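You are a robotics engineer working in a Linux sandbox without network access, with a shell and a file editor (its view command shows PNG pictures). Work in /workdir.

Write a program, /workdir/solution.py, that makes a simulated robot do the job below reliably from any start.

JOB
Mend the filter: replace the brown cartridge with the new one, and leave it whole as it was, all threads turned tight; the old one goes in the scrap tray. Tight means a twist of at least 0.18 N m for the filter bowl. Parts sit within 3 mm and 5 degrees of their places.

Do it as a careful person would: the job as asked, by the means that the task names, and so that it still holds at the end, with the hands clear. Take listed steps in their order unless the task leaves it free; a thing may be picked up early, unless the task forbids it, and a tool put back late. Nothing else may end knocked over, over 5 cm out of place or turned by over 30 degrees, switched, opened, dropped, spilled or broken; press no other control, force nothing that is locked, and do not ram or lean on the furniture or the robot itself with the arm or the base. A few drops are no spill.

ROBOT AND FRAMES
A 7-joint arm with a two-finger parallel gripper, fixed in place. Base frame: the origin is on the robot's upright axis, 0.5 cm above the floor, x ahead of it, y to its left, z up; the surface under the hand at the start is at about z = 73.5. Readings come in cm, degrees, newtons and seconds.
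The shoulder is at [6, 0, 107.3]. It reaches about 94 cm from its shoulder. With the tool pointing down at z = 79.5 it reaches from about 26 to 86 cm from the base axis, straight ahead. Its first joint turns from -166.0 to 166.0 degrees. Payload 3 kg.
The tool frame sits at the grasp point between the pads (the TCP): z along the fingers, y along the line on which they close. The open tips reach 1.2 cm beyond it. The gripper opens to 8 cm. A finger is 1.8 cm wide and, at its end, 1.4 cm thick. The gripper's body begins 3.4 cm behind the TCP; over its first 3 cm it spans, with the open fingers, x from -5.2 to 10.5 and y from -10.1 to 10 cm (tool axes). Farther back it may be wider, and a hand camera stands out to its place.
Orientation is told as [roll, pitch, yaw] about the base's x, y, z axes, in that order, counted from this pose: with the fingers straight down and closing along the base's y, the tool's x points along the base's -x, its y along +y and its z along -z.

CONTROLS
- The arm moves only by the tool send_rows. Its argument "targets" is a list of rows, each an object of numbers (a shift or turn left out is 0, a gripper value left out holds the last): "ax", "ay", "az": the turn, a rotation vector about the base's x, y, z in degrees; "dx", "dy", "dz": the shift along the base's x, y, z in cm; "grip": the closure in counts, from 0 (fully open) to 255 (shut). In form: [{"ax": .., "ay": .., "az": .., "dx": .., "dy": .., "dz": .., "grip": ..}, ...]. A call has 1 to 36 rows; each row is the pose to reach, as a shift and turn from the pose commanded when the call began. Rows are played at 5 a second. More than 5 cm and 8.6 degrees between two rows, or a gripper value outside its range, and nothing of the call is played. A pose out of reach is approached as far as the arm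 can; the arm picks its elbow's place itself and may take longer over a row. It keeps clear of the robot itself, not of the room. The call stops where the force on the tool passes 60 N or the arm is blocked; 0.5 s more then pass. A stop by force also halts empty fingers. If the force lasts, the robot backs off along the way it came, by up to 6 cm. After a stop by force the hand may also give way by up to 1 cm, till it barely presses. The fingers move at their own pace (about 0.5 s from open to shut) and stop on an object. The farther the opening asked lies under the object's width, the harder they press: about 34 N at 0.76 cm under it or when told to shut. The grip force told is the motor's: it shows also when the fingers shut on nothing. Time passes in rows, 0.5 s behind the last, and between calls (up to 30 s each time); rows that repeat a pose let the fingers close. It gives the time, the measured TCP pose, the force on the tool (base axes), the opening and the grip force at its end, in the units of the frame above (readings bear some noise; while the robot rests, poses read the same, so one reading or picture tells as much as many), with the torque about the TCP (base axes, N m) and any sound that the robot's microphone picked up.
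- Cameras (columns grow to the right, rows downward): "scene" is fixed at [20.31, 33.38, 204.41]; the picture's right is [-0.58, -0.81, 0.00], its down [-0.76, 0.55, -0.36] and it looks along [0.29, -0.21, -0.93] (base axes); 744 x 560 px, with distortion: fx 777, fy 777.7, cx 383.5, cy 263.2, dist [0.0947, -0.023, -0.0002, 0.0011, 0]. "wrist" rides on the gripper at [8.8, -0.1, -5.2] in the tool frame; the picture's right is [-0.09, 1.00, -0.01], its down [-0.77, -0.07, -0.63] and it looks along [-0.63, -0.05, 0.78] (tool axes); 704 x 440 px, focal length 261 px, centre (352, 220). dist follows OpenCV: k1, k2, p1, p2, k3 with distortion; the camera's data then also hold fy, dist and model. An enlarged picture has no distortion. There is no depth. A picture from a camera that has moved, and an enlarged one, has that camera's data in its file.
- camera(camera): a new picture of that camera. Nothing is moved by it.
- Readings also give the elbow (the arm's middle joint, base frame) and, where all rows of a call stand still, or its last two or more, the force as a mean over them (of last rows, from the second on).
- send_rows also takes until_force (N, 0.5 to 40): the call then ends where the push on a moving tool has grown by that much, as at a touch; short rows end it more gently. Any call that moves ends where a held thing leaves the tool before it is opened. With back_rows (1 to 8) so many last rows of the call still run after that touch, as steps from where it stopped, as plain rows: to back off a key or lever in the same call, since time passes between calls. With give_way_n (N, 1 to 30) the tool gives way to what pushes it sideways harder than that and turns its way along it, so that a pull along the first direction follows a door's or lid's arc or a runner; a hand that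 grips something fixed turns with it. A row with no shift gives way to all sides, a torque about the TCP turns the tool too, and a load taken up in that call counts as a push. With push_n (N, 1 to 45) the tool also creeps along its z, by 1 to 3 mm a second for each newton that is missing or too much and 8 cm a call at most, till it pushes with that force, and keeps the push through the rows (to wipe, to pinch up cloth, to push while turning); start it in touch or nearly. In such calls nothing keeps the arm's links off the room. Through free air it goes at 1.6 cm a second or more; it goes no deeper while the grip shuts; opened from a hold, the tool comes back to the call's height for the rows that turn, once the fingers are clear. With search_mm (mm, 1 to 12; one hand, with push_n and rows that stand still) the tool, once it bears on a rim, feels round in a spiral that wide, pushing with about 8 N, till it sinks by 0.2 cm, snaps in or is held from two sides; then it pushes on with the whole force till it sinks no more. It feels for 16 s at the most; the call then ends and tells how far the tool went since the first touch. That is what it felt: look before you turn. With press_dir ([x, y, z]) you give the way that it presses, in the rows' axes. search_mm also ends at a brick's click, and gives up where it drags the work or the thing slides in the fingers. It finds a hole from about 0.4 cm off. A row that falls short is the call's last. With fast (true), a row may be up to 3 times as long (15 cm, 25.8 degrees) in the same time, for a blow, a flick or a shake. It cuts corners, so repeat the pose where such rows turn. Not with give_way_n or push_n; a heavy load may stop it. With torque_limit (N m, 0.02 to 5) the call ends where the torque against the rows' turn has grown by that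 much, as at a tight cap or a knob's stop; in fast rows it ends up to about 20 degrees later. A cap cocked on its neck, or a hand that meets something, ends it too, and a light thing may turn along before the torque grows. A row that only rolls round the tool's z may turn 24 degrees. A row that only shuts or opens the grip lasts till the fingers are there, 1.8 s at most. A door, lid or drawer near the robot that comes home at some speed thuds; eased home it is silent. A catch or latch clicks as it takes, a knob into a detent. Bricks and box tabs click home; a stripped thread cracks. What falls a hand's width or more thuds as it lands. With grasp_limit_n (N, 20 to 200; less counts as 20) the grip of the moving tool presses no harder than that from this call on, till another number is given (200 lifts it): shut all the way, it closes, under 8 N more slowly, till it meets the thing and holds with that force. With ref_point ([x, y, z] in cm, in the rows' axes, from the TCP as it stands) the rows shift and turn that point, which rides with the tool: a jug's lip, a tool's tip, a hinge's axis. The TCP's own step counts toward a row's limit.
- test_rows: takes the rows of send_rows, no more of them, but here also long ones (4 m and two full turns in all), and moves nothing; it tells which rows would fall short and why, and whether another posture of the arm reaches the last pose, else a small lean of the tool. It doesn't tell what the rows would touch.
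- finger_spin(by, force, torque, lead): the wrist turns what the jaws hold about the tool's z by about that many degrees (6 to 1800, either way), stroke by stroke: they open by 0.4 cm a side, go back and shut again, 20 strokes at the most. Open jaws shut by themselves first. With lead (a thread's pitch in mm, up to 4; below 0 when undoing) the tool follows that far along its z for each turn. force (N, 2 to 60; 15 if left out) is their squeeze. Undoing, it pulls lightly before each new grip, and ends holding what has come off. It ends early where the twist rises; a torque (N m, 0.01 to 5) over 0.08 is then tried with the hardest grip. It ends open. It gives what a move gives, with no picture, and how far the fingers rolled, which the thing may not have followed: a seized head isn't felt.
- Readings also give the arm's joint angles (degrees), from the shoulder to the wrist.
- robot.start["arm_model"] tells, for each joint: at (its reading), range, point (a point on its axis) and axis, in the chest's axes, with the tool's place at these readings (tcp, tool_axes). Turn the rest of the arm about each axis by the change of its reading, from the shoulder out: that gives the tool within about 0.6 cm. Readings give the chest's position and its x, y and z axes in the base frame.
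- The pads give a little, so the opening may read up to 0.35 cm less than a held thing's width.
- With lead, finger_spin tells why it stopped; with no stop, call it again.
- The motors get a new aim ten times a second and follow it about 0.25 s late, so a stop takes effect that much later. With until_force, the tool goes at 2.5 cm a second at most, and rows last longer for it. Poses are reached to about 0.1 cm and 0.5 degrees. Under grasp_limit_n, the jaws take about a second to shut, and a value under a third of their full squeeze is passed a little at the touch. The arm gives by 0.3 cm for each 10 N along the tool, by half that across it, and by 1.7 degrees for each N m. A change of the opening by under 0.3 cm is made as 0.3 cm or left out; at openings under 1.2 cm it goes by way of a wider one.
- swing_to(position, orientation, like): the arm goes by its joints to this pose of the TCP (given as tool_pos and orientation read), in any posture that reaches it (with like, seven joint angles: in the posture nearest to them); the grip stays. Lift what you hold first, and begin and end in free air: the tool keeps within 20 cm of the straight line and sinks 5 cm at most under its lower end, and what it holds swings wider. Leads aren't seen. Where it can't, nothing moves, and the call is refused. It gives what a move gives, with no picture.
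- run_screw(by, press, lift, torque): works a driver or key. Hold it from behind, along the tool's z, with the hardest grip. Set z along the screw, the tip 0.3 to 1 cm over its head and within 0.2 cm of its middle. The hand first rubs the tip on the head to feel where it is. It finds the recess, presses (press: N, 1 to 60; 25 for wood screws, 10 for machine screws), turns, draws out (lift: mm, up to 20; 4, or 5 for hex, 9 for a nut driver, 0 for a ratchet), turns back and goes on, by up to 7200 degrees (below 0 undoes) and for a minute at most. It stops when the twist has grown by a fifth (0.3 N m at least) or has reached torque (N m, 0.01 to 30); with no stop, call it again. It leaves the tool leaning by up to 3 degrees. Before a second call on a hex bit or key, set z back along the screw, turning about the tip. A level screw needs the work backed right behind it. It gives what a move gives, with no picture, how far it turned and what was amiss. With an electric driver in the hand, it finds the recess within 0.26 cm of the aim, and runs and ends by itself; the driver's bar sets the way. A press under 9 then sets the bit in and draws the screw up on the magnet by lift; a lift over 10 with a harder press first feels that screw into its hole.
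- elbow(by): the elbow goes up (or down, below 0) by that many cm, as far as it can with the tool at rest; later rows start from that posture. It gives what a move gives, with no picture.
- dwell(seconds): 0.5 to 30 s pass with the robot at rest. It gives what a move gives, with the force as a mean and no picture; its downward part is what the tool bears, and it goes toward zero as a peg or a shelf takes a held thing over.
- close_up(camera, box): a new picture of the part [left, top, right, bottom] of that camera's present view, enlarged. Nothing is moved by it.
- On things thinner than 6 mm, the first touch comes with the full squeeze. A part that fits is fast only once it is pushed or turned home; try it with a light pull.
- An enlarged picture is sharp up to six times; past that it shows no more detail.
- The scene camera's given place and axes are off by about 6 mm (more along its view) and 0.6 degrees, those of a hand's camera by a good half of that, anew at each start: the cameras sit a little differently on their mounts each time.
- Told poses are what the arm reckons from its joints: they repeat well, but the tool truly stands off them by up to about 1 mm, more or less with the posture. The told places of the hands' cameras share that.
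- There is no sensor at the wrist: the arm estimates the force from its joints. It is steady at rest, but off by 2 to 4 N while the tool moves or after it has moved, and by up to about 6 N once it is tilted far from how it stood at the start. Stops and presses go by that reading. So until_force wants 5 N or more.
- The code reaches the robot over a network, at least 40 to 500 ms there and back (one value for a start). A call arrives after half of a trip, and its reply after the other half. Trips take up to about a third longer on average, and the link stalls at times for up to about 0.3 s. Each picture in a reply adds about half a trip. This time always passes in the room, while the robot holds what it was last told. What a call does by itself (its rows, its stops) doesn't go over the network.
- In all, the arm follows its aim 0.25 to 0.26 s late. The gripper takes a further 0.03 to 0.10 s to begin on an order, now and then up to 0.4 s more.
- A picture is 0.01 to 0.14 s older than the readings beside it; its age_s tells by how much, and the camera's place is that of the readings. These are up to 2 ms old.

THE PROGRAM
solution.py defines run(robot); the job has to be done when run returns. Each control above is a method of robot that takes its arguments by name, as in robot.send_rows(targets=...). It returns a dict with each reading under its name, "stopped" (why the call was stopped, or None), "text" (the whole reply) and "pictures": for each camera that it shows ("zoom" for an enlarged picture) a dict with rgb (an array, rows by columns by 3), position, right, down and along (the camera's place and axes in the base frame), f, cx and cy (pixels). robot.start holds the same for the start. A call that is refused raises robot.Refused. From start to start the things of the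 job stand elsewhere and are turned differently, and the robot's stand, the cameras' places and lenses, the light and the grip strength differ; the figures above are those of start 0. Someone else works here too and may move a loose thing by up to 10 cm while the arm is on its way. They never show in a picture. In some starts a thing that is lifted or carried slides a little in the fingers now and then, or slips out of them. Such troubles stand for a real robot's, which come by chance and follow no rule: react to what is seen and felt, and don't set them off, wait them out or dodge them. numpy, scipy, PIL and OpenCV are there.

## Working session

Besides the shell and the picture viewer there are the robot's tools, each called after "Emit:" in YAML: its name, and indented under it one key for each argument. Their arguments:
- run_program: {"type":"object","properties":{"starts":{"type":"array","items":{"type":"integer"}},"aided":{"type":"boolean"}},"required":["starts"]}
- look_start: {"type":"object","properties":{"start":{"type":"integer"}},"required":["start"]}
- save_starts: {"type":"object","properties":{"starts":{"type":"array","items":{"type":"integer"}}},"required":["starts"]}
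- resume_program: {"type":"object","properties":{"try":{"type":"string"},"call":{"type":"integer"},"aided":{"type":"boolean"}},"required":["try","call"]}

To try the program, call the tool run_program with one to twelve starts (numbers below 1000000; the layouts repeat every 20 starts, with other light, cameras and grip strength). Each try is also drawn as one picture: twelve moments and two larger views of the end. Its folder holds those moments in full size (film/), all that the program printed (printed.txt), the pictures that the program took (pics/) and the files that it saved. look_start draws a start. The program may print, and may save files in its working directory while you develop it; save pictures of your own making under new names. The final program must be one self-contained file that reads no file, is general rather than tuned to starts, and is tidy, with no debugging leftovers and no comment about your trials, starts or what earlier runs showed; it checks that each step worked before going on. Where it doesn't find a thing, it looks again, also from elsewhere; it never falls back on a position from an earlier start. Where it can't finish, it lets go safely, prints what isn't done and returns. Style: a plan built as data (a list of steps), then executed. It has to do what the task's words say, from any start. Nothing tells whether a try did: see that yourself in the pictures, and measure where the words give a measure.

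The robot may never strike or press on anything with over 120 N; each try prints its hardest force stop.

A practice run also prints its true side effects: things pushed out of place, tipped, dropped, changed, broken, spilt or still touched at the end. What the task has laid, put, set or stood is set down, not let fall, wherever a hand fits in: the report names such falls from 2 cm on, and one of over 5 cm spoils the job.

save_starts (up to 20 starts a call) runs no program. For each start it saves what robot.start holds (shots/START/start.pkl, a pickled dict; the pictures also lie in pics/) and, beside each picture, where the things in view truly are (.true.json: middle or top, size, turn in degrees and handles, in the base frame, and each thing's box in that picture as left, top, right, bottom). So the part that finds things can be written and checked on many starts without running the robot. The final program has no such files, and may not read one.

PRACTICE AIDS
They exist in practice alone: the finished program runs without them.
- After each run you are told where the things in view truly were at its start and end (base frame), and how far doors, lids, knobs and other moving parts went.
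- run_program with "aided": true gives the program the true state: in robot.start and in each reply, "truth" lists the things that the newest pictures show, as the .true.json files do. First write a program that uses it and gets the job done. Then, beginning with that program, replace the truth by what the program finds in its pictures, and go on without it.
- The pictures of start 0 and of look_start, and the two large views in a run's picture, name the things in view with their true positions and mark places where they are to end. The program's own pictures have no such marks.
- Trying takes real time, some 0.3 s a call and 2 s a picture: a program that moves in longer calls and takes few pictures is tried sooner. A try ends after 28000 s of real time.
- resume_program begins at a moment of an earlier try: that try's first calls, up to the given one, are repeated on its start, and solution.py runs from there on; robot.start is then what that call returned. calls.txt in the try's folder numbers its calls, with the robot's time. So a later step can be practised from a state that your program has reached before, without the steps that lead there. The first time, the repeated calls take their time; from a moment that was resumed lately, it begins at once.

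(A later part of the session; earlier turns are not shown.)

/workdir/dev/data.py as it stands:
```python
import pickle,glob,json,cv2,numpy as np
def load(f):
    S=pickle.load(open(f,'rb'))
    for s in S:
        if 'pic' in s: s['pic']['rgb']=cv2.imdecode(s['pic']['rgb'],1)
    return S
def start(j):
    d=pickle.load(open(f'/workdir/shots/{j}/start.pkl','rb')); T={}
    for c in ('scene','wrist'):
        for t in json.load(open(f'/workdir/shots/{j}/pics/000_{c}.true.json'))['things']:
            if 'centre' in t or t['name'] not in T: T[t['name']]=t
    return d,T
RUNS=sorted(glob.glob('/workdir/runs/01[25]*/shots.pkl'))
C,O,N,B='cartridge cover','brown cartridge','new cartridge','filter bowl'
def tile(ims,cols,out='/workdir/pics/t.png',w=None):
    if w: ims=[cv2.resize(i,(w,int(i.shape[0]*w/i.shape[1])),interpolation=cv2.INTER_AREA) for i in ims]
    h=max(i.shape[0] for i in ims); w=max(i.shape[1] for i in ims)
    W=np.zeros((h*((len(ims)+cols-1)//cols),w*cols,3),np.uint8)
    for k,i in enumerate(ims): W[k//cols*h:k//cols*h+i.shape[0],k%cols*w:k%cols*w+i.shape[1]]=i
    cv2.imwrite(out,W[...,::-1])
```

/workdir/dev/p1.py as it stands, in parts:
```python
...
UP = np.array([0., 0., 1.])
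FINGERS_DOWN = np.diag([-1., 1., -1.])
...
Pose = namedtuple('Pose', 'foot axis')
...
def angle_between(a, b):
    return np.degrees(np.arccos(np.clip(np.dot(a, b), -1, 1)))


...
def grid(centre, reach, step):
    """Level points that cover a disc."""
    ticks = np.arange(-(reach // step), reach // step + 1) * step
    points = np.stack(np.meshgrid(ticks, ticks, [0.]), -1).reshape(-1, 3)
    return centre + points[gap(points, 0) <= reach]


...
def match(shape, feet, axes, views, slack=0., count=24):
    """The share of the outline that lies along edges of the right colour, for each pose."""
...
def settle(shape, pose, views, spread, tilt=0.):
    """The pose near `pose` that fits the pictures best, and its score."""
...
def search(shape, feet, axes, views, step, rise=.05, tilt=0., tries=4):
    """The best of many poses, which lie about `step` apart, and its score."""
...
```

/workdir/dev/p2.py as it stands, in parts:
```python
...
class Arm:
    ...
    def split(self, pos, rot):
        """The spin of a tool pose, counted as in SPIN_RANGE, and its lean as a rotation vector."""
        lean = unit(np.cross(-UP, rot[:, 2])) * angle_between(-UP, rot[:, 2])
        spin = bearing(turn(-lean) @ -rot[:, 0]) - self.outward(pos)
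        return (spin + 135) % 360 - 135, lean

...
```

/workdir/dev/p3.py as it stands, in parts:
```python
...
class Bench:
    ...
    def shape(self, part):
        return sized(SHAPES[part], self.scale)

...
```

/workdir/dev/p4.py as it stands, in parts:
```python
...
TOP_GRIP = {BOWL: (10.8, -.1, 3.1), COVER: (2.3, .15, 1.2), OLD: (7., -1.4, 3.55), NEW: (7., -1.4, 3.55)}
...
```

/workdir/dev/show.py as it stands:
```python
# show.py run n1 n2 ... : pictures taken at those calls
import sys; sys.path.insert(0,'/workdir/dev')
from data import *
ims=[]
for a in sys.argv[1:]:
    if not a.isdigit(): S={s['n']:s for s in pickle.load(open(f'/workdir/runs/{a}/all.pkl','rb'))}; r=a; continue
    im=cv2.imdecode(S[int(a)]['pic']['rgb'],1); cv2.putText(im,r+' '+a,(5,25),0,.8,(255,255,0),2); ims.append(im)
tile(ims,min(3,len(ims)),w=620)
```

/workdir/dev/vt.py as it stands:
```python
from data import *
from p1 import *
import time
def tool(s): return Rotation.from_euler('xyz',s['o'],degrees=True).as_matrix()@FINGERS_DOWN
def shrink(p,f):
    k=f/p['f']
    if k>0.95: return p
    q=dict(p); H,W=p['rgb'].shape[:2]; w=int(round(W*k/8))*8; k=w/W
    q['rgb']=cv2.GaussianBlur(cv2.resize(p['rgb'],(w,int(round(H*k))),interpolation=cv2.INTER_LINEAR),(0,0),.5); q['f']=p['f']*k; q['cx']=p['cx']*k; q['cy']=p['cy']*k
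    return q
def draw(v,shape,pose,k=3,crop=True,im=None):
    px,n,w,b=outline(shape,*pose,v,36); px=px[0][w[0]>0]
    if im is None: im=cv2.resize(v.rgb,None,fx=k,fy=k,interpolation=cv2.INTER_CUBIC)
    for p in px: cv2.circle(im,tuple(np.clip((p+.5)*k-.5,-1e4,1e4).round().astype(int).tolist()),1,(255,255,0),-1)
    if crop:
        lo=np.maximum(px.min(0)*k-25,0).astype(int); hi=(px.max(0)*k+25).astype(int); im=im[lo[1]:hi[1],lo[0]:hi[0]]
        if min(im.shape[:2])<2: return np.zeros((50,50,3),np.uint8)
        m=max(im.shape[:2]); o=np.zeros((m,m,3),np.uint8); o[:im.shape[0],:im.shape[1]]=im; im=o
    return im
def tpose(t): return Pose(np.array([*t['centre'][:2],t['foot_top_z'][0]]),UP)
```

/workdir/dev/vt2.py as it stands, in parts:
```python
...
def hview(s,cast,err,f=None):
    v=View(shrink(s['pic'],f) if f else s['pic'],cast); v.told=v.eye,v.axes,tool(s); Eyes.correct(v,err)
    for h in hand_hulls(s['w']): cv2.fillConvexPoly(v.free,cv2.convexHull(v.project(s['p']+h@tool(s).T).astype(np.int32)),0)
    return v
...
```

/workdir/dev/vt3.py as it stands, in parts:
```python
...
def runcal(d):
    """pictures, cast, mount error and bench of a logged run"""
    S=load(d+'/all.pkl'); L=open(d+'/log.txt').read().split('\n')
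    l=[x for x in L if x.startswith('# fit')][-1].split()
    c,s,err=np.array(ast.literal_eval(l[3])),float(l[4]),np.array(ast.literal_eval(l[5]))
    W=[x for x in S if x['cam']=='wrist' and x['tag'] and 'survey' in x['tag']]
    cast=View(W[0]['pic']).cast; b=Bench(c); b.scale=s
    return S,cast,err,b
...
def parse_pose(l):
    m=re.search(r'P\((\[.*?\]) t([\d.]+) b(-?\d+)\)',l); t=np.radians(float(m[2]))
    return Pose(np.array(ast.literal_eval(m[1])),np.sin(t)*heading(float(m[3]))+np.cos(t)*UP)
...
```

```bash
cd /workdir; grep -H "^# load" runs/02[1-8]*/log.txt runs/031*/log.txt | python3 -c "
import sys,re
n=0
for l in sys.stdin:
    n+=1
    m=re.search(r' t([\d.]+) b.* tt(\d+)',l)
    if m and (float(m[1])>4 or int(m[2])>2): print(l.strip()[5:150].replace('/log.txt:# load',''))
print(n)"; python3 dev/show.py 031_start75 167 169 172
```

```text
021_start20 new cartridge 0.69 P([69.51, -9.54, 75.6] t18.0 b-6) err [0.09,0.04,0.42] tt0
021_start20 new cartridge 0.73 P([65.62, 7.06, 79.67] t17.2 b-141) err [0.02,0.02,0.01] tt17
021_start24 filter bowl 0.67 P([47.67, 28.44, 75.91] t1.9 b37) err [-0.07,-0.04,0.21] tt3
022_start17 cartridge cover 0.61 P([56.73, 46.9, 88.1] t0.1 b177) err [0.03,0.1,0.15] tt3
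022_start35 cartridge cover 0.71 P([55.77, 29.16, 74.99] t4.2 b-41) err [0.04,0.1,0.24] tt0
022_start39 cartridge cover 0.69 P([25.2, -45.79, 76.04] t4.2 b-61) err [-0.06,0.04,0.03] tt0
025_start33 cartridge cover 0.64 P([66.92, -11.83, 88.02] t6.0 b-80) err [0.04,0.04,0.06] tt3
025_start33 cartridge cover 0.67 P([66.34, -32.54, 75.87] t2.0 b126) err [0.01,-0.0,0.12] tt6
025_start33 cartridge cover 0.68 P([66.35, -32.39, 75.9] t4.2 b-47) err [0.01,0.04,0.14] tt0
025_start41 brown cartridge 0.42 P([39.6, -24.24, 75.94] t68.3 b62) err [0.11,0.65,-1.07] tt89
025_start41 brown cartridge 0.82 P([43.2, -24.27, 76.41] t0.4 b144) err [0.08,-0.05,0.16] tt178
025_start41 brown cartridge 0.73 P([43.05, -24.41, 75.83] t0.0 b39) err [0.05,-0.11,-0.02] tt180
025_start41 brown cartridge 0.76 P([38.59, -31.26, 99.96] t0.3 b-115) err [0.18,-0.08,0.01] tt180
025_start42 cartridge cover 0.59 P([60.4, 43.98, 85.94] t7.2 b28) err [0.22,0.25,-0.52] tt1
025_start42 cartridge cover 0.54 P([59.92, 43.47, 86.72] t0.6 b40) err [0.03,-0.02,-0.03] tt7
025_start42 cartridge cover 0.59 P([60.03, 43.61, 86.53] t0.2 b-174) err [-0.07,0.01,-0.02] tt7
025_start42 cartridge cover 0.55 P([60.44, 43.82, 87.92] t0.1 b162) err [-0.06,-0.07,0.07] tt6
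025_start42 cartridge cover 0.61 P([68.36, 29.59, 81.74] t8.0 b25) err [0.6,0.35,-0.63] tt0
025_start42 cartridge cover 0.63 P([68.88, 29.84, 81.88] t6.2 b21) err [0.39,0.29,-0.37] tt1
025_start44 new cartridge 0.63 P([73.53, 31.05, 75.29] t6.9 b31) err [-0.08,-0.12,-0.04] tt0
025_start44 new cartridge 0.75 P([63.18, 31.22, 81.16] t7.4 b-128) err [-0.02,-0.06,0.13] tt7
025_start47 cartridge cover 0.63 P([62.53, -3.52, 86.46] t4.3 b-14) err [0.12,0.05,0.06] tt0
026_start41 new cartridge 0.33 P([57.98, -25.24, 80.55] t7.5 b96) err [-0.18,0.94,0.37] tt16
026_start41 new cartridge 0.5 P([59.07, -26.53, 79.61] t13.2 b104) err [0.55,0.1,-0.14] tt18
026_start41 new cartridge 0.8 P([58.8, -26.84, 79.94] t16.9 b106) err [0.09,0.01,0.03] tt17
026_start41 new cartridge 0.69 P([60.27, -25.54, 81.94] t25.8 b141) err [-0.31,0.07,0.02] tt30
026_start41 new cartridge 0.76 P([58.24, -24.03, 81.36] t0.2 b165) err [-0.18,-0.13,0.11] tt4
026_start41 new cartridge 0.8 P([53.37, -41.64, 76.45] t0.3 b-23) err [-0.22,-0.05,-0.0] tt4
026_start41 cartridge cover 0.69 P([38.31, -39.01, 75.44] t4.3 b-27) err [0.09,-0.05,0.09] tt0
026_start42 cartridge cover 0.5 P([60.33, 43.84, 86.33] t4.3 b44) err [-0.01,0.0,-0.02] tt0
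026_start49 cartridge cover 0.66 P([56.27, 43.05, 87.17] t4.3 b63) err [0.01,0.03,0.07] tt1
026_start49 cartridge cover 0.65 P([30.67, 36.98, 75.86] t4.3 b81) err [-0.02,0.07,0.05] tt1
026_start52 cartridge cover 0.63 P([54.51, 34.22, 75.65] t4.4 b9) err [0.01,0.04,0.05] tt1
026_start52 cartridge cover 0.54 P([54.62, 54.22, 86.18] t4.5 b35) err [0.0,0.08,-0.03] tt0
026_start56 cartridge cover 0.57 P([56.3, 51.36, 86.98] t0.1 b91) err [0.1,0.06,-0.12] tt4
026_start56 cartridge cover 0.54 P([30.86, 42.43, 75.88] t0.2 b17) err [0.06,0.04,-0.02] tt4
028_start41 cartridge cover 0.62 P([60.88, -26.47, 87.71] t0.0 b155) err [0.18,-0.07,-0.14] tt3
028_start41 cartridge cover 0.69 P([38.29, -36.51, 76.52] t5.5 b-22) err [0.1,-0.06,0.07] tt2
028_start41 cartridge cover 0.62 P([58.23, -24.07, 87.76] t4.5 b-5) err [0.13,0.03,-0.1] tt0
028_start57 cartridge cover 0.72 P([57.68, 45.75, 88.3] t6.8 b101) err [0.05,0.1,0.04] tt6
028_start57 cartridge cover 0.74 P([54.48, 27.32, 76.29] t0.4 b97) err [0.08,0.03,0.14] tt3
028_start57 filter bowl 0.78 P([47.17, 27.19, 76.32] t1.5 b161) err [0.22,0.34,0.07] tt3
028_start59 cartridge cover 0.6 P([27.55, -66.66, 87.6] t0.1 b64) err [-0.05,-0.06,0.2] tt3
031_start68 cartridge cover 0.53 P([62.27, 24.73, 77.59] t4.2 b-169) err [0.07,0.01,0.08] tt2
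031_start73 cartridge cover 0.71 P([51.08, -27.49, 75.84] t4.2 b-53) err [0.03,0.04,0.09] tt0
031_start73 cartridge cover 0.66 P([63.76, -12.58, 87.89] t4.3 b-20) err [0.04,-0.01,0.03] tt0
031_start75 new cartridge 0.76 P([70.65, 33.99, 81.07] t9.0 b15) err [0.22,0.15,-0.08] tt0
031_start75 new cartridge 0.79 P([70.71, 33.99, 78.93] t0.1 b153) err [0.2,0.2,-0.07] tt8
031_start75 new cartridge 0.69 P([70.78, 34.13, 81.26] t0.2 b-163) err [0.27,0.13,-0.04] tt8
031_start75 new cartridge 0.79 P([70.71, 34.08, 78.92] t0.2 b170) err [0.19,0.19,-0.08] tt7
031_start75 new cartridge 0.75 P([70.79, 34.09, 81.31] t0.2 b8) err [0.3,0.19,0.01] tt7
031_start77 new cartridge 0.84 P([56.43, 46.75, 80.59] t15.3 b-132) err [0.01,0.07,0.05] tt15
031_start77 cartridge cover 0.63 P([54.42, 44.66, 88.13] t5.0 b35) err [0.01,0.03,-0.03] tt1
031_start79 cartridge cover 0.61 P([29.73, -65.95, 87.6] t0.3 b153) err [-0.08,0.05,0.3] tt3
031_start79 cartridge cover 0.6 P([10.19, -58.54, 76.52] t0.1 b-41) err [-0.01,-0.04,0.22] tt3
031_start79 cartridge cover 0.66 P([27.72, -63.41, 87.37] t4.2 b-83) err [-0.07,-0.1,0.17] tt0
856
```

View /workdir/pics/t.png

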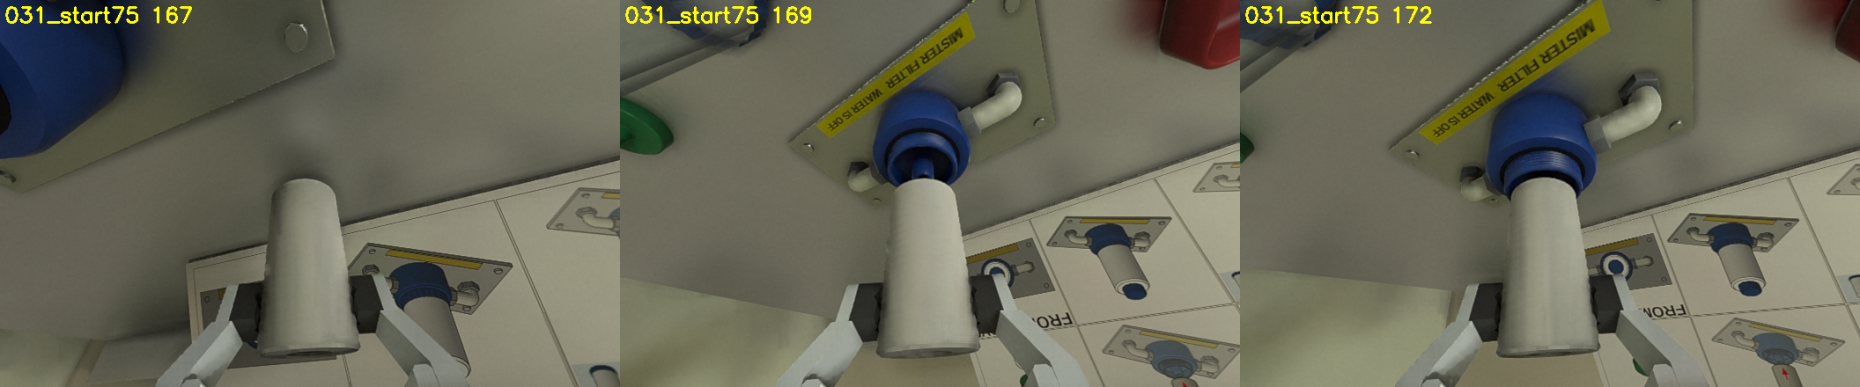

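```bash
cd /workdir/dev; grep -n -B6 -A4 "t15.3 b-132" ../runs/031_start77/log.txt | cut -c1-220; sed -n '/def hview/,/return/p' vt2.py; cat > t16.py <<'EOF'
# look_at_load: scores of the free fit against the unturned one, for consecutive looks at one load
from vt3 import *
import sys,glob
for d in sys.argv[1:]:
    d='/workdir/runs/'+d
    S,cast,err,b=runcal(d); S={s['n']:s for s in S}; L=open(d+'/log.txt').read().split('\n')
    prev=None
    for i,l in enumerate(L):
        if l[:1].isdigit(): n=int(l.split()[0])
        if re.search(r'(grasp|take_knob)/grip .* w([\d.]+) g[2-5]\d',l):
            p,o=map(ast.literal_eval,re.findall(r'\[[-\d.,]+\]',l)[:2]); R0=Rotation.from_euler('xyz',o,degrees=True).as_matrix()@FINGERS_DOWN; prev=(np.array(p),R0)
        m=re.match(r'# load (.*?) [\d.]+ P.* t([\d.]+) b.* tt(\d+)',l)
        if not m or prev is None: continue
        part=m[1]; s=S[n]; R=Rotation.from_euler('xyz',s['o'],degrees=True).as_matrix()@FINGERS_DOWN
        h,e,_=TOP_GRIP[part]; ax=UP@prev[1]; pose=Pose(-(h*b.scale+e)*ax,ax)
        seen=parse_pose(l); ang=angle_between(seen.axis@R,ax)
        if ang<4.5 or ang>40: continue
        v=hview(s,cast,err); a=settle(b.shape(part),Pose(s['p']+R@pose.foot,R@pose.axis),[v],(.3,.3,.3))
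        sl=search(b.shape(part),s['p']+(pose.foot+grid(np.array([0,.3,0]),1.3,.2)[:,[0,2,1]])@R.T,R@pose.axis,[v],.2,rise=.5,tries=2)
        print(d[-11:],n,part[:9],'turn %.0f'%ang,'hand-tilt %.0f'%angle_between(R@ax,UP),'true',m[3],'free',l.split()[4],'aswas %.2f slid %.2f'%(a[0],sl[0]))
EOF
python3 t16.py 021_start20 025_start33 025_start42 025_start44 026_start41 028_start41 028_start57 031_start75 031_start77
```

```text
165-128 pick_up/grasp/grip  grasp=30 n=1 t238.2 [75.42,35.89,80.66] [0.0,0.3,27.5] F[-1.8,0.0,1.6] Tz0.08 w4.14 g27.2 j7:0.5 | 
166-129 fit_load/lift_off/rise  until=20 grasp=30 n=2 t239.7 [75.43,35.9,82.16] [0.0,0.3,27.5] F[-0.7,1.1,-0.9] Tz-0.14 w4.14 g27.1 j7:0.5 | N[75.5,36.0,79.5] t0 y114
167-130 fit_load/look_at_load/hand camera camer=wrist | 
168-# load new cartridge 0.71 P([75.57, 35.99, 75.54] t0.0 b-130) err [0.07,-0.01,0.04] tt0
169-131 install/fit_load/travel  n=14 t244.1 [54.33,44.62,88.89] [0.1,0.3,43.0] F[0.9,-0.2,0.6] Tz0.08 w3.95 g27.6 j7:3.0 | N[55.7,45.9,84.4] t15 y114
170-132 fit_load/look_at_load/hand camera camer=wrist | 
171:# load new cartridge 0.84 P([56.43, 46.75, 80.59] t15.3 b-132) err [0.01,0.07,0.05] tt15
172-133 _run_code/install/fit_load  n=2 t246.0 [53.89,44.19,91.01] [-0.7,15.8,42.8] F[-0.3,-0.1,-1.2] Tz-0.05 w3.95 g27.7 j7:2.9 | N[54.4,44.7,86.2] t1 y114
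173-134 fit_load/lower_onto_seat/lower  until=7 n=20 t251.1 [53.93,44.28,87.09] [-0.7,15.7,42.8] F[-0.4,-1.1,-0.9] Tz0.05 w3.95 g27.3 j7:2.4 ['stopped in row 20: the force on the tool changed by as much as was asked; the
174-135 fit_load/lower_onto_seat/press_home  n=1 t252.2 [53.89,44.28,87.09] [-0.9,15.5,42.8] F[0.6,-0.7,1.2] Tz0.04 w3.95 g26.7 j7:2.5 | N[54.4,44.7,82.3] t1 y114
175-# press 2.1 -0.03 
def hview(s,cast,err,f=None):
    v=View(shrink(s['pic'],f) if f else s['pic'],cast); v.told=v.eye,v.axes,tool(s); Eyes.correct(v,err)
    for h in hand_hulls(s['w']): cv2.fillConvexPoly(v.free,cv2.convexHull(v.project(s['p']+h@tool(s).T).astype(np.int32)),0)
    return v
021_start20 135 new cartr turn 18 hand-tilt 0 true 0 free 0.69 aswas 0.59 slid 0.63
025_start33 85 cartridge turn 6 hand-tilt 0 true 3 free 0.64 aswas 0.54 slid 0.54
025_start33 89 cartridge turn 5 hand-tilt 6 true 6 free 0.67 aswas 0.64 slid 0.67
025_start42 161 cartridge turn 7 hand-tilt 0 true 1 free 0.59 aswas 0.49 slid 0.48
025_start42 165 cartridge turn 7 hand-tilt 6 true 7 free 0.54 aswas 0.51 slid 0.50
025_start42 169 cartridge turn 7 hand-tilt 7 true 7 free 0.59 aswas 0.56 slid 0.51
025_start42 174 cartridge turn 7 hand-tilt 7 true 6 free 0.55 aswas 0.54 slid 0.54
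025_start42 179 cartridge turn 17 hand-tilt 9 true 0 free 0.61 aswas 0.34 slid 0.49
025_start42 184 cartridge turn 17 hand-tilt 11 true 1 free 0.63 aswas 0.33 slid 0.45
025_start44 146 new cartr turn 7 hand-tilt 0 true 0 free 0.63 aswas 0.52 slid 0.59
026_start41 284 new cartr turn 6 hand-tilt 2 true 16 free 0.33 aswas 0.03 slid 0.27
026_start41 297 new cartr turn 10 hand-tilt 4 true 18 free 0.5 aswas 0.00 slid 0.29
026_start41 312 new cartr turn 14 hand-tilt 4 true 17 free 0.8 aswas 0.13 slid 0.37
026_start41 324 new cartr turn 40 hand-tilt 15 true 30 free 0.69 aswas 0.16 slid 0.18
026_start41 338 new cartr turn 40 hand-tilt 40 true 4 free 0.76 aswas 0.02 slid 0.27
026_start41 342 new cartr turn 40 hand-tilt 40 true 4 free 0.8 aswas -0.03 slid 0.21
028_start41 106 cartridge turn 5 hand-tilt 0 true 2 free 0.69 aswas 0.58 slid 0.54
028_start41 182 cartridge turn 5 hand-tilt 0 true 0 free 0.62 aswas 0.52 slid 0.53
028_start57 83 cartridge turn 7 hand-tilt 0 true 6 free 0.72 aswas 0.63 slid 0.63
028_start57 87 cartridge turn 7 hand-tilt 6 true 3 free 0.74 aswas 0.67 slid 0.67
031_start75 169 new cartr turn 9 hand-tilt 0 true 0 free 0.76 aswas 0.68 slid 0.69
031_start75 172 new cartr turn 9 hand-tilt 9 true 8 free 0.79 aswas 0.75 slid 0.73
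031_start75 174 new cartr turn 9 hand-tilt 9 true 8 free 0.69 aswas 0.70 slid 0.75
031_start75 177 new cartr turn 9 hand-tilt 9 true 7 free 0.79 aswas 0.76 slid 0.76
031_start75 179 new cartr turn 9 hand-tilt 9 true 7 free 0.75 aswas 0.77 slid 0.77
031_start77 132 new cartr turn 15 hand-tilt 0 true 15 free 0.84 aswas 0.00 slid 0.32
031_start77 157 cartridge turn 5 hand-tilt 0 true 1 free 0.63 aswas 0.54 slid 0.56
```

```bash
cd /workdir/dev && cat p4.py
```

```text
# ---------------------------------------------------------------- handling the parts

Held = namedtuple('Held', 'part pose width')    # the pose is in the tool frame

# Where the TCP sits on a part's axis: a height in the shape's proportions plus cm; and the width there.
TOP_GRIP = {BOWL: (10.8, -.1, 3.1), COVER: (2.3, .15, 1.2), OLD: (7., -1.4, 3.55), NEW: (7., -1.4, 3.55)}
SIDE_GRIP = {BOWL: (8.2, 0., 5.2), COVER: (.5, 0., 4.15), OLD: (3.5, 0., 3.55), NEW: (7., -1.4, 3.55)}
RIGHTS_ITSELF = {COVER: 63}     # tilt under which it settles upright when it is let go
MOST_SKEW = {BOWL: 15, COVER: 90, OLD: 30, NEW: 30}     # angle by which closing fingers can swivel it
HOVER = 4.      # height over the grasp from which a part is looked at
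MARGIN = 1.5    # room kept from everything while travelling
SPINS = range(-90, 181, 15)
IMPOSSIBLE = 100    # cost from which a tool pose can't be taken


def upright_lean(held):
    """The lean of the hand at which the held part stands upright."""
    return np.degrees(np.arctan2(-held.pose.axis[0], -held.pose.axis[2]))


class Handler:
    """Finds, picks up, carries and sets down the loose parts."""

    def __init__(self, robot):
        self.arm = Arm(robot)
        self.eyes = Eyes(self.arm)
        self.bench = None
        self.held = None
        self.last_seen = {}
        self.misses = {part: [] for part in TOP_GRIP}

    # Room and reach

    def tool_points(self, opening, held=None):
        load = [self.bench.surface(held.part, held.pose)] if held else []
        return np.concatenate([HAND_BODY, finger_sweep(opening)] + load)

    def room(self, pos, rot, points, without=None):
        """How far the tool's points and the wrist are from the things, and from the table."""
        cloud = np.r_[pos + points @ rot.T, [self.arm.wrist(pos, rot)]]
        girth = np.r_[np.zeros(len(points)), 7.]
        return ((self.bench.clearance(cloud, without) - girth).min(),
                (cloud[:, 2] - girth).min() - self.bench.table)

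    def awkwardness(self, pos, rot, opening, part):
        """The cost of a tool pose: zero with the fingers straight down and plenty of room and reach."""
        spin, lean = self.arm.split(pos, rot)
        if not SPIN_RANGE[0] < spin < SPIN_RANGE[1] or self.arm.overreach(pos + (HOVER + 1) * UP, rot):
            return 10. * IMPOSSIBLE
        things, table = self.room(pos, rot, self.tool_points(opening), part)
        return (abs(spin) / 60 + np.linalg.norm(lean) / 10 + 3 * max(0, 3 - things)
                + IMPOSSIBLE * (things < -.5 or table < .25) + 30 * max(0, .5 - things))

    def within_bounds(self, places):
        """Whether places lie in easy reach, on the strip of table in front of the filter."""
        centre, leaflet = self.bench.centre, self.bench.leaflet
        ahead = heading(self.arm.outward(centre)) if leaflet is None else -unit(level(leaflet.normal))
        forward = (places - centre) @ ahead
        return (forward > -18) & (forward < 3) & (gap(places, self.arm.shoulder) < 70)

    def viewpoint(self, place, height=30.):
        """A tool pose from which the hand's camera looks down on a place."""
        yaw = self.arm.outward(place)
        radius = np.clip(gap(place, self.arm.shoulder) - 16, 34, 58)
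        return level(self.arm.shoulder) + radius * heading(yaw) + (self.bench.table + height) * UP, attitude(yaw)

    # Moving

    def check(self, stopped=None):
        """Raises Trouble if the held part is gone or a move was stopped."""
        if self.held and (self.arm.opening < self.held.width - .5 or 'left the tool' in (stopped or '')):
            part = self.held.part
            self.arm.wait(2)
            if self.arm.opening < self.held.width - .5:
                self.last_seen[part], self.held = self.arm.pos, None
                raise Trouble(f'the {part} slipped out of the fingers')
        if stopped:
            raise Trouble(f'the arm was stopped: {stopped}')

    def go(self, pos=None, rot=None, **options):
        self.check(self.arm.move(pos, rot, **options))

    def travel(self, pos, rot):
        """Goes to a pose over whatever is in the way: low with a load, well up without one.

        On the way down among the things it stops at a touch.
        """
        path = self.arm.arc(pos, rot)
        points = self.tool_points(self.arm.opening, self.held)
        heights = []
        for k, (p, r) in enumerate(path):
            near_end = min(k, len(path) - 1 - k) < 2
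            z = p[2] if k in (0, len(path) - 1) else min(path[0][0][2], pos[2])
            while min(self.room(level(p) + z * UP, r, points)) < (.5 if near_end else MARGIN):
                z += .5
            while (not self.held and z < max(p[2], self.bench.table + 16)
                   and not self.arm.overreach(level(p) + (z + 4) * UP, r)):
                z += .5
            heights.append(z)
        heights = np.max([heights, heights[1:] + heights[-1:], heights[:1] + heights[:-1]], 0)
        heights = np.minimum(np.maximum.accumulate(heights), np.maximum.accumulate(heights[::-1])[::-1])
        stops = [self.arm.aim] + [(level(p) + z * UP, r) for (p, r), z in zip(path, heights)] + [(pos, rot)]
        poses = stops[:1] + [pose for a, b in zip(stops, stops[1:]) for pose in Arm.between(a, b, 3.)]
        lowest = np.array([p[2] + (points @ r[2]).min() for p, r in poses]) - self.bench.table
        sinking = (np.diff([p[2] for p, _ in poses]) < -.3) & (lowest[1:] < self.bench.length(BOWL) + .5)
        free = 1 + np.argmax(np.r_[sinking, True])
        self.check(self.arm.follow(poses[1:free]))
        self.check(self.arm.follow(poses[free:], until_force=15))

    # Looking for parts

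    def forget(self, part):
        if part in self.bench.poses:
            self.last_seen[part] = self.bench.middle(part, self.bench.poses.pop(part))

    def doubt(self, part):
        self.forget(part)
        self.misses[part].append(self.last_seen[part])

    def lookouts(self, likeliest):
        """Goes over one place after another and yields each with two views of it."""
        centre = self.bench.centre
        ahead = heading(self.arm.outward(centre))
        left = np.cross(UP, ahead)
        around = (0, 0), (-5, -24), (-22, 0), (-5, 24), (10, -12), (10, 12)
        for place in [likeliest] + [centre + a * ahead + b * left for a, b in around]:
            views = []
            for side in (5, -5):
                self.travel(*self.viewpoint(place + side * left))
                views.append(self.eyes.hand())
            yield place, views

    def locate(self, part):
        """Where the part is; if that isn't known, it is looked for."""
        bench, misses = self.bench, self.misses[part]
        if part in bench.poses:
            return bench.poses[part]
        false_places = [a for k, a in enumerate(misses) if any(gap(a, b) < 1.5 for b in misses[:k])]
        for place, views in self.lookouts(self.last_seen.get(part, bench.centre)):
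            bench.see_tray(views[0])
            pose = bench.see_anywhere(part, views, place, 28, not_at=false_places)
            if pose:
                bench.poses[part] = pose
                return pose
        misses.clear()
        raise Trouble(f'the {part} is nowhere to be seen')

    def locate_tray(self, views):
        """Finds the tray in these views, or else from elsewhere."""
        bench = self.bench
        more = (view for _, pair in self.lookouts(bench.centre) for view in pair)
        if not any(map(bench.see_tray, chain(views, more))):
            raise Trouble('the scrap tray is nowhere to be seen')

    def look_round(self):
        """Catches up with things that someone has moved."""
        bench, views = self.bench, [self.eyes.hand(), self.eyes.scene()]
        for part, pose in list(bench.poses.items()):
            if bench.on_filter(pose) or not upright(pose):
                continue
            if not any(bench.see_near(part, pose, view, 2.) for view in views):
                for view in views:
                    score, found = search(bench.shape(part), grid(pose.foot, 12, .4), UP, [view], .4)
                    if score > SURE[part] + .2:
                        bench.poses[part] = found
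                        break

    # Gripping

    def grip_point(self, part, pose):
        height, extra, width = (TOP_GRIP if upright(pose) else SIDE_GRIP)[part]
        pos = pose.foot + (height * self.bench.scale + extra) * pose.axis
        return pos if upright(pose) else pos + .5 * UP, width * self.bench.scale

    def grasp_cost(self, part, pose, rot):
        """The awkwardness of a grasp, and how wide the fingers may be opened for it."""
        pos, width = self.grip_point(part, pose)
        width += 3.3 * abs(pose.axis @ rot[:, 1])
        wide, narrow = min(width + 3.5, 8), min(width + 1.2, 8)
        return min((self.awkwardness(pos, rot, wide, part), wide),
                   (self.awkwardness(pos, rot, narrow, part) + 5, narrow))

    def top_grasp(self, part, pose):
        """The cost and the tool axes of the handiest way to take a standing part from above."""
        pos = self.grip_point(part, pose)[0]
        slant = aligning(UP, pose.axis)
        options = [slant @ attitude(self.arm.outward(pos) + spin, lean)
                   for spin in range(-100, 191, 10) for lean in (0, 8, -8, 16, -16, 24, -32, 32)]
        return min(((self.grasp_cost(part, pose, rot)[0] + 5 * self.arm.overreach(pos + 9 * UP, rot), rot)
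                    for rot in options), key=first)

    def see_again(self, part, pose, reach):
        view = self.eyes.hand()
        seen = self.bench.see_on_filter(part, view) if self.bench.on_filter(pose) else None
        return seen or self.bench.see_near(part, pose, view, reach)

    def confirm(self, part, is_there):
        if not is_there:
            self.doubt(part)
            raise Trouble(f'the {part} is not where it was')

    def grasp(self, part, pose, rot):
        """Closes the fingers on the part, after a look from just above it and, if it stands, from its side."""
        self.arm.grip(self.grasp_cost(part, pose, rot)[1])
        self.travel(self.grip_point(part, pose)[0] + HOVER * UP, rot)
        seen = self.see_again(part, pose, 3.)
        self.confirm(part, seen)
        if not upright(pose):
            rot = turn((bearing(seen.axis) - bearing(pose.axis)) * UP) @ rot
        pose = self.bench.poses[part] = seen
        pos, width = self.grip_point(part, pose)
        self.go(pos + HOVER * UP, rot)
        stopped = self.arm.move(pos, step=1., until_force=8)
        self.confirm(part, not stopped or self.arm.pos[2] < pos[2] + .3)
        if upright(pose):
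            seen = self.see_again(part, pose, .5)
            self.confirm(part, seen and gap(self.grip_point(part, seen)[0], pos) < .6)
        self.arm.grip(0)
        self.hold(part, pose, width)

    def hold(self, part, pose, width):
        """Checks that the closed fingers have the part, and notes how it sits in them."""
        self.forget(part)
        if abs(self.arm.opening - width) > .45 + 3 * abs(pose.axis @ self.arm.rot[:, 1]):
            raise Trouble(f'the fingers missed the {part}')
        foot, axis = (pose.foot - self.arm.pos) @ self.arm.rot, pose.axis @ self.arm.rot
        self.held = Held(part, Pose(foot * [1, 0, 1], unit(axis * [1, 0, 1])), self.arm.opening)
        self.misses[part].clear()

    def look_at_load(self, trust_depth=False):
        """Sees whether the held part has slid or turned in the fingers.

        One picture tells depth poorly, so a small shift is read as a slide along the part's axis.
        """
        if not upright(self.load_pose()):
            return
        part, pose, width = self.held
        pos, rot, shape = self.arm.pos, self.arm.rot, self.bench.shape(part)
        view = self.eyes.hand()
        shifts = grid(np.array([0, .3, 0]), 1.3, .2)[:, [0, 2, 1]]
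        swings = [turn([0, angle, 0]) for angle in range(-20, 21, 4)]
        feet = np.concatenate([swing @ pose.foot + shifts for swing in swings])
        axes = np.repeat([swing @ pose.axis for swing in swings], len(shifts), 0)
        score, seen = search(shape, pos + feet @ rot.T, axes @ rot.T, [view], .2, rise=.5, tilt=3., tries=2)
        as_was = settle(shape, Pose(pos + rot @ pose.foot, rot @ pose.axis), [view], (.3, .3, .3))
        if as_was[0] > score - .08:
            score, seen = as_was
        note('load', part, score, seen)
        if score > SURE[part] - .08:
            foot, axis = (seen.foot - pos) @ rot, seen.axis @ rot
            sight = unit(self.bench.middle(part, seen) - view.eye) @ rot
            slid, depth = np.linalg.pinv(np.c_[pose.axis, sight]) @ (foot - pose.foot)
            if not trust_depth and abs(depth) < 1 and angle_between(axis, pose.axis) < 5:
                self.held = Held(part, Pose(pose.foot + slid * pose.axis, pose.axis), width)
            elif score > SURE[part] + .04:
                self.held = Held(part, Pose(foot, axis), width)

    def pick_up(self, part):
        """Takes the part from above; one that has fallen over is first stood up, unless it is scrap."""
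        for _ in range(8):
            pose = self.locate(part)
            if upright(pose):
                cost, rot = self.top_grasp(part, pose)
            elif part == OLD:
                cost, pose, rot, _ = self.fallen_grasp(part, pose)
            else:
                cost, pose, rot, lean, spins = self.righting(part, pose)
            note('pick', part, cost, pose)
            if cost >= IMPOSSIBLE:
                self.make_room(part)
                continue
            self.grasp(part, pose, rot)
            if upright(pose) or part == OLD:
                return
            self.go(self.arm.aim[0] + 2 * UP)
            self.set_down(*self.parking(self.held, lean, spins))
        raise Trouble(f'the {part} can not be picked up')

    def make_room(self, part):
        """Moves a part that stands next to this one further away, or else shifts this one into the open."""
        bench, pose = self.bench, self.bench.poses[part]
        near = [(gap(place.foot, bench.middle(part, pose)), other) for other, place in bench.poses.items()
                if other not in (part, OLD) and upright(place) and not bench.on_filter(place)]
        for distance, other in sorted(near):
            cost, rot = self.top_grasp(other, bench.poses[other])
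            if distance < 12 and cost < IMPOSSIBLE:
                self.grasp(other, bench.poses[other], rot)
                self.go(self.arm.aim[0] + 2 * UP)
                self.park()
                return self.forget(part)
        if abs(tilt_of(pose) - 90) < 15 and self.shift_clear(part, pose):
            return self.forget(part)
        self.doubt(part)
        raise Trouble(f'the hand has no room or reach to take the {part}')

    def shift_cost(self, part, pose, shift):
        """How hard it would be to shift a lying part like this and to take it afterwards."""
        bench = self.bench
        points, middle = bench.surface(part, pose), bench.middle(part, pose) + shift
        room = [bench.clearance(points + share * shift, part).min() for share in np.linspace(0, 1, 8)]
        on_plate = max(0, PLATE_RADIUS * bench.scale - gap(points + shift, bench.centre).min())
        grasp = min(self.fallen_grasp(part, Pose(pose.foot + shift, pose.axis))[0], IMPOSSIBLE)
        return (grasp - 5 * min(room[-1], 4) + 20 * on_plate + 80 * (not self.within_bounds(middle))
                + 2 * IMPOSSIBLE * (min(room) < min(room[0] - .5, 0)))

    def shift_clear(self, part, pose):
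        """Draws or rolls a lying part into the open under the shut finger tips; tells whether they got at it."""
        arm, bench = self.arm, self.bench
        above = bench.middle(part, pose) + (bench.radius(part) + FINGER_TIP) * UP
        cost, rot = min(((self.awkwardness(above, rot, 0, part), rot)
                         for rot in map(attitude, bearing(pose.axis) + np.arange(0, 360, 90))), key=first)
        if cost >= IMPOSSIBLE:
            return False
        along = unit(level(pose.axis))
        shifts = [a * along for a in (5, -5, 10, -10, 15, -15)] + [a * np.cross(UP, along) for a in (4, -4)]
        shift = min(shifts, key=partial(self.shift_cost, part, pose))
        note('shift', [self.shift_cost(part, pose, s) for s in shifts])
        if abs(shift @ along) > 1:
            press, strokes = .3, [(above, shift)]
        else:
            press, strokes = .15, [(above + k * shift / 5, 2 * shift / 5) for k in range(5)]
        arm.grip(0)
        self.travel(above + 1.5 * UP, rot)
        for start, stroke in strokes:
            self.go(start + 1.5 * UP)
            if self.lower(2.3, force=6):
                arm.rise(-press)
                arm.move(arm.aim[0] + stroke, step=.3, until_force=12)
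            self.go(arm.aim[0] + 1.2 * UP, step=.4)
        return True

    # Setting down

    def carrying(self, held, place, spin, lean=None):
        """The tool pose in which the held part would rest on a place: upright, unless a lean is given."""
        _, (foot, axis), _ = held
        rot = attitude(self.arm.outward(place) + spin, upright_lean(held) if lean is None else lean)
        if lean is None:
            rot = aligning(rot @ axis, UP) @ rot
        axis = rot @ axis
        rest = place + self.bench.foot_height(held.part, axis) * UP - level(axis) * self.bench.length(held.part) / 2
        return rest - rot @ foot, rot

    def handiest(self, held, places, costs=(0,), lean=None, spins=SPINS):
        """The cost and the tool pose of the best way to bring the held part to one of the places."""
        best = np.inf, None, None
        for place, cost in zip(places, costs):
            for spin in spins:
                if cost < best[0]:
                    pos, rot = self.carrying(held, place, spin, lean)
                    total = cost + self.awkwardness(pos, rot, min(held.width + 3.5, 8), held.part)
                    best = min(best, (total, pos, rot), key=first)
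        return best

    def parking(self, held, lean=None, spins=SPINS):
        """The cost and the tool pose for setting the held part on a free spot near the filter."""
        bench = self.bench
        spots = grid(bench.centre, 25, 2.5)
        spots = spots[self.within_bounds(spots)]
        room = np.minimum(bench.clearance(spots + 2 * UP, held.part), bench.beyond_tray_rim(spots))
        costs = .25 * (12 - room).clip(0) ** 2 + .15 * gap(spots, bench.centre) + IMPOSSIBLE * (room < 4)
        order = costs.argsort()[:40]
        return self.handiest(held, spots[order], costs[order], lean, spins)

    def load_pose(self):
        return Pose(self.arm.pos + self.arm.rot @ self.held.pose.foot, self.arm.rot @ self.held.pose.axis)

    def lower(self, depth, force=7):
        """Lowers the load, slowly at the end, till it bears on something; tells whether it does."""
        pos, rot = self.arm.aim
        left = np.r_[np.arange(0, min(depth, 2.5), .17), np.arange(2.5, depth, .4)]
        stopped = self.arm.follow([(pos - (depth - z) * UP, rot) for z in left[::-1]], until_force=force)
        self.check(stopped if stopped and 'left the tool' in stopped else None)
        return bool(stopped)

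    def let_go(self):
        """Opens the fingers, draws back a little and returns where the part was left."""
        part, pose, width = self.held.part, self.load_pose(), self.held.width
        self.held = None
        self.last_seen[part] = pose.foot
        self.arm.rise(max(0., self.arm.pos[2] - self.arm.aim[0][2] - .15))
        self.arm.grip(width + .8, rows=2)
        self.arm.rise(.3)
        self.arm.grip(width + 3.5, rows=3)
        self.go(self.arm.aim[0] + 1.4 * UP)
        return pose

    def set_down(self, cost, pos, rot):
        """Carries the held part to this tool pose, sets it down by touch and sees that it stays."""
        part, before = self.held.part, self.held.pose
        if cost >= IMPOSSIBLE:
            raise Trouble(f'the hand has no room or reach to set the {part} down')
        self.travel(pos + 2 * UP, rot)
        self.look_at_load()
        self.go(rot=aligning(rot @ self.held.pose.axis, rot @ before.axis) @ rot)
        if not (self.lower(3., force=6) or self.lower(2., force=6)):
            raise Trouble(f'there is nothing under the {part}')
        if self.bench.surface(part, self.load_pose())[:, 2].min() > self.bench.table + 1.:
            raise Trouble(f'something is in the way of the {part}')
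        rest, pose = self.arm.pos, self.let_go()
        stood = tilt_of(pose) < 5
        if tilt_of(pose) < 70:
            pose = Pose(level(pose.foot) + min(pose.foot[2], self.bench.table + .4) * UP, UP)
        for _ in range(3):
            seen = self.bench.see_near(part, pose, self.eyes.hand(), 3.)
            if not stood or seen and gap(seen.foot, pose.foot) < .8:
                break
            self.shake_off(rest)
        self.go(self.arm.aim[0] + 3 * UP)
        self.bench.poses[part] = seen or self.locate(part)

    def shake_off(self, rest):
        """Frees a part that clings to one pad: bears on it lightly and turns the open hand to and fro."""
        pos, rot = self.arm.aim
        self.arm.move(rest, step=.4, until_force=8)
        low = self.arm.pos - .4 * UP
        self.arm.send([(low, turn(angle * UP) @ rot) for angle in (0, 0, 8, 16, 8, 0, -8, -16, -8, 0)])
        self.go(pos, rot)

    def kept_lean(self):
        """The hand's lean, if the load is to be set down as it lies; None if it is to stand."""
        return None if upright(self.load_pose()) else -np.degrees(np.arcsin(self.arm.rot[2, 0]))

    def park(self):
        self.look_at_load()
        self.look_round()
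        self.set_down(*self.parking(self.held, self.kept_lean()))

    # Parts that have fallen over

    def side_grasps(self, part, pose, skew, leans):
        """Ways to take a fallen part across its width, each with the first of the leans that has room."""
        ends = [pose]
        if part in (OLD, NEW):
            ends.append(Pose(pose.foot + pose.axis * self.bench.length(part), -pose.axis))
        for end in ends:
            for yaw, sign in ((180, 1), (0, -1)):
                for lean in leans:
                    rot = attitude(bearing(end.axis) + yaw + skew, sign * lean)
                    cost = self.grasp_cost(part, end, rot)[0]
                    if cost < (20 if lean > 0 else IMPOSSIBLE):
                        yield cost, end, rot, sign * lean
                        break

    def fallen_grasp(self, part, pose):
        """The cost, pose, tool axes and lean of the handiest way to take a fallen part as it lies."""
        options = [(cost + abs(skew), *grasp) for skew in range(-MOST_SKEW[part], MOST_SKEW[part] + 1, 15)
                   for lean in (0, 20, -20, 40, -40) for cost, *grasp in self.side_grasps(part, pose, skew, [lean])]
        return min(options, key=first, default=(np.inf, pose, None, None))

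    def righting(self, part, pose):
        """The cost, pose and tool axes for taking a fallen part, and the lean and spins for setting it down.

        The hand leans towards the part's top, and then the other way.  If that doesn't right
        the part, it is laid crosswise on a free spot, where the hand has more room.
        """
        cost, *grasp = self.fallen_grasp(part, pose)
        options = [(50 + cost / 4, *grasp, (-90, 90))]
        for cost, end, rot, lean in self.side_grasps(part, pose, 0, range(54, -22, -3)):
            pos, width = self.grip_point(part, end)
            held = Held(part, Pose((end.foot - pos) @ rot, end.axis @ rot), width)
            ideal = upright_lean(held)
            for final in ideal + np.sign(lean - ideal) * np.arange(0, RIGHTS_ITSELF.get(part, 1), 2):
                if self.room(*self.carrying(held, self.bench.centre, 0, final), self.tool_points(8))[1] > .3:
                    total = cost + abs(final - ideal) / 4 + self.parking(held, final)[0]
                    options.append((total, end, rot, final, SPINS))
                    break
        return min(options, key=first)
```

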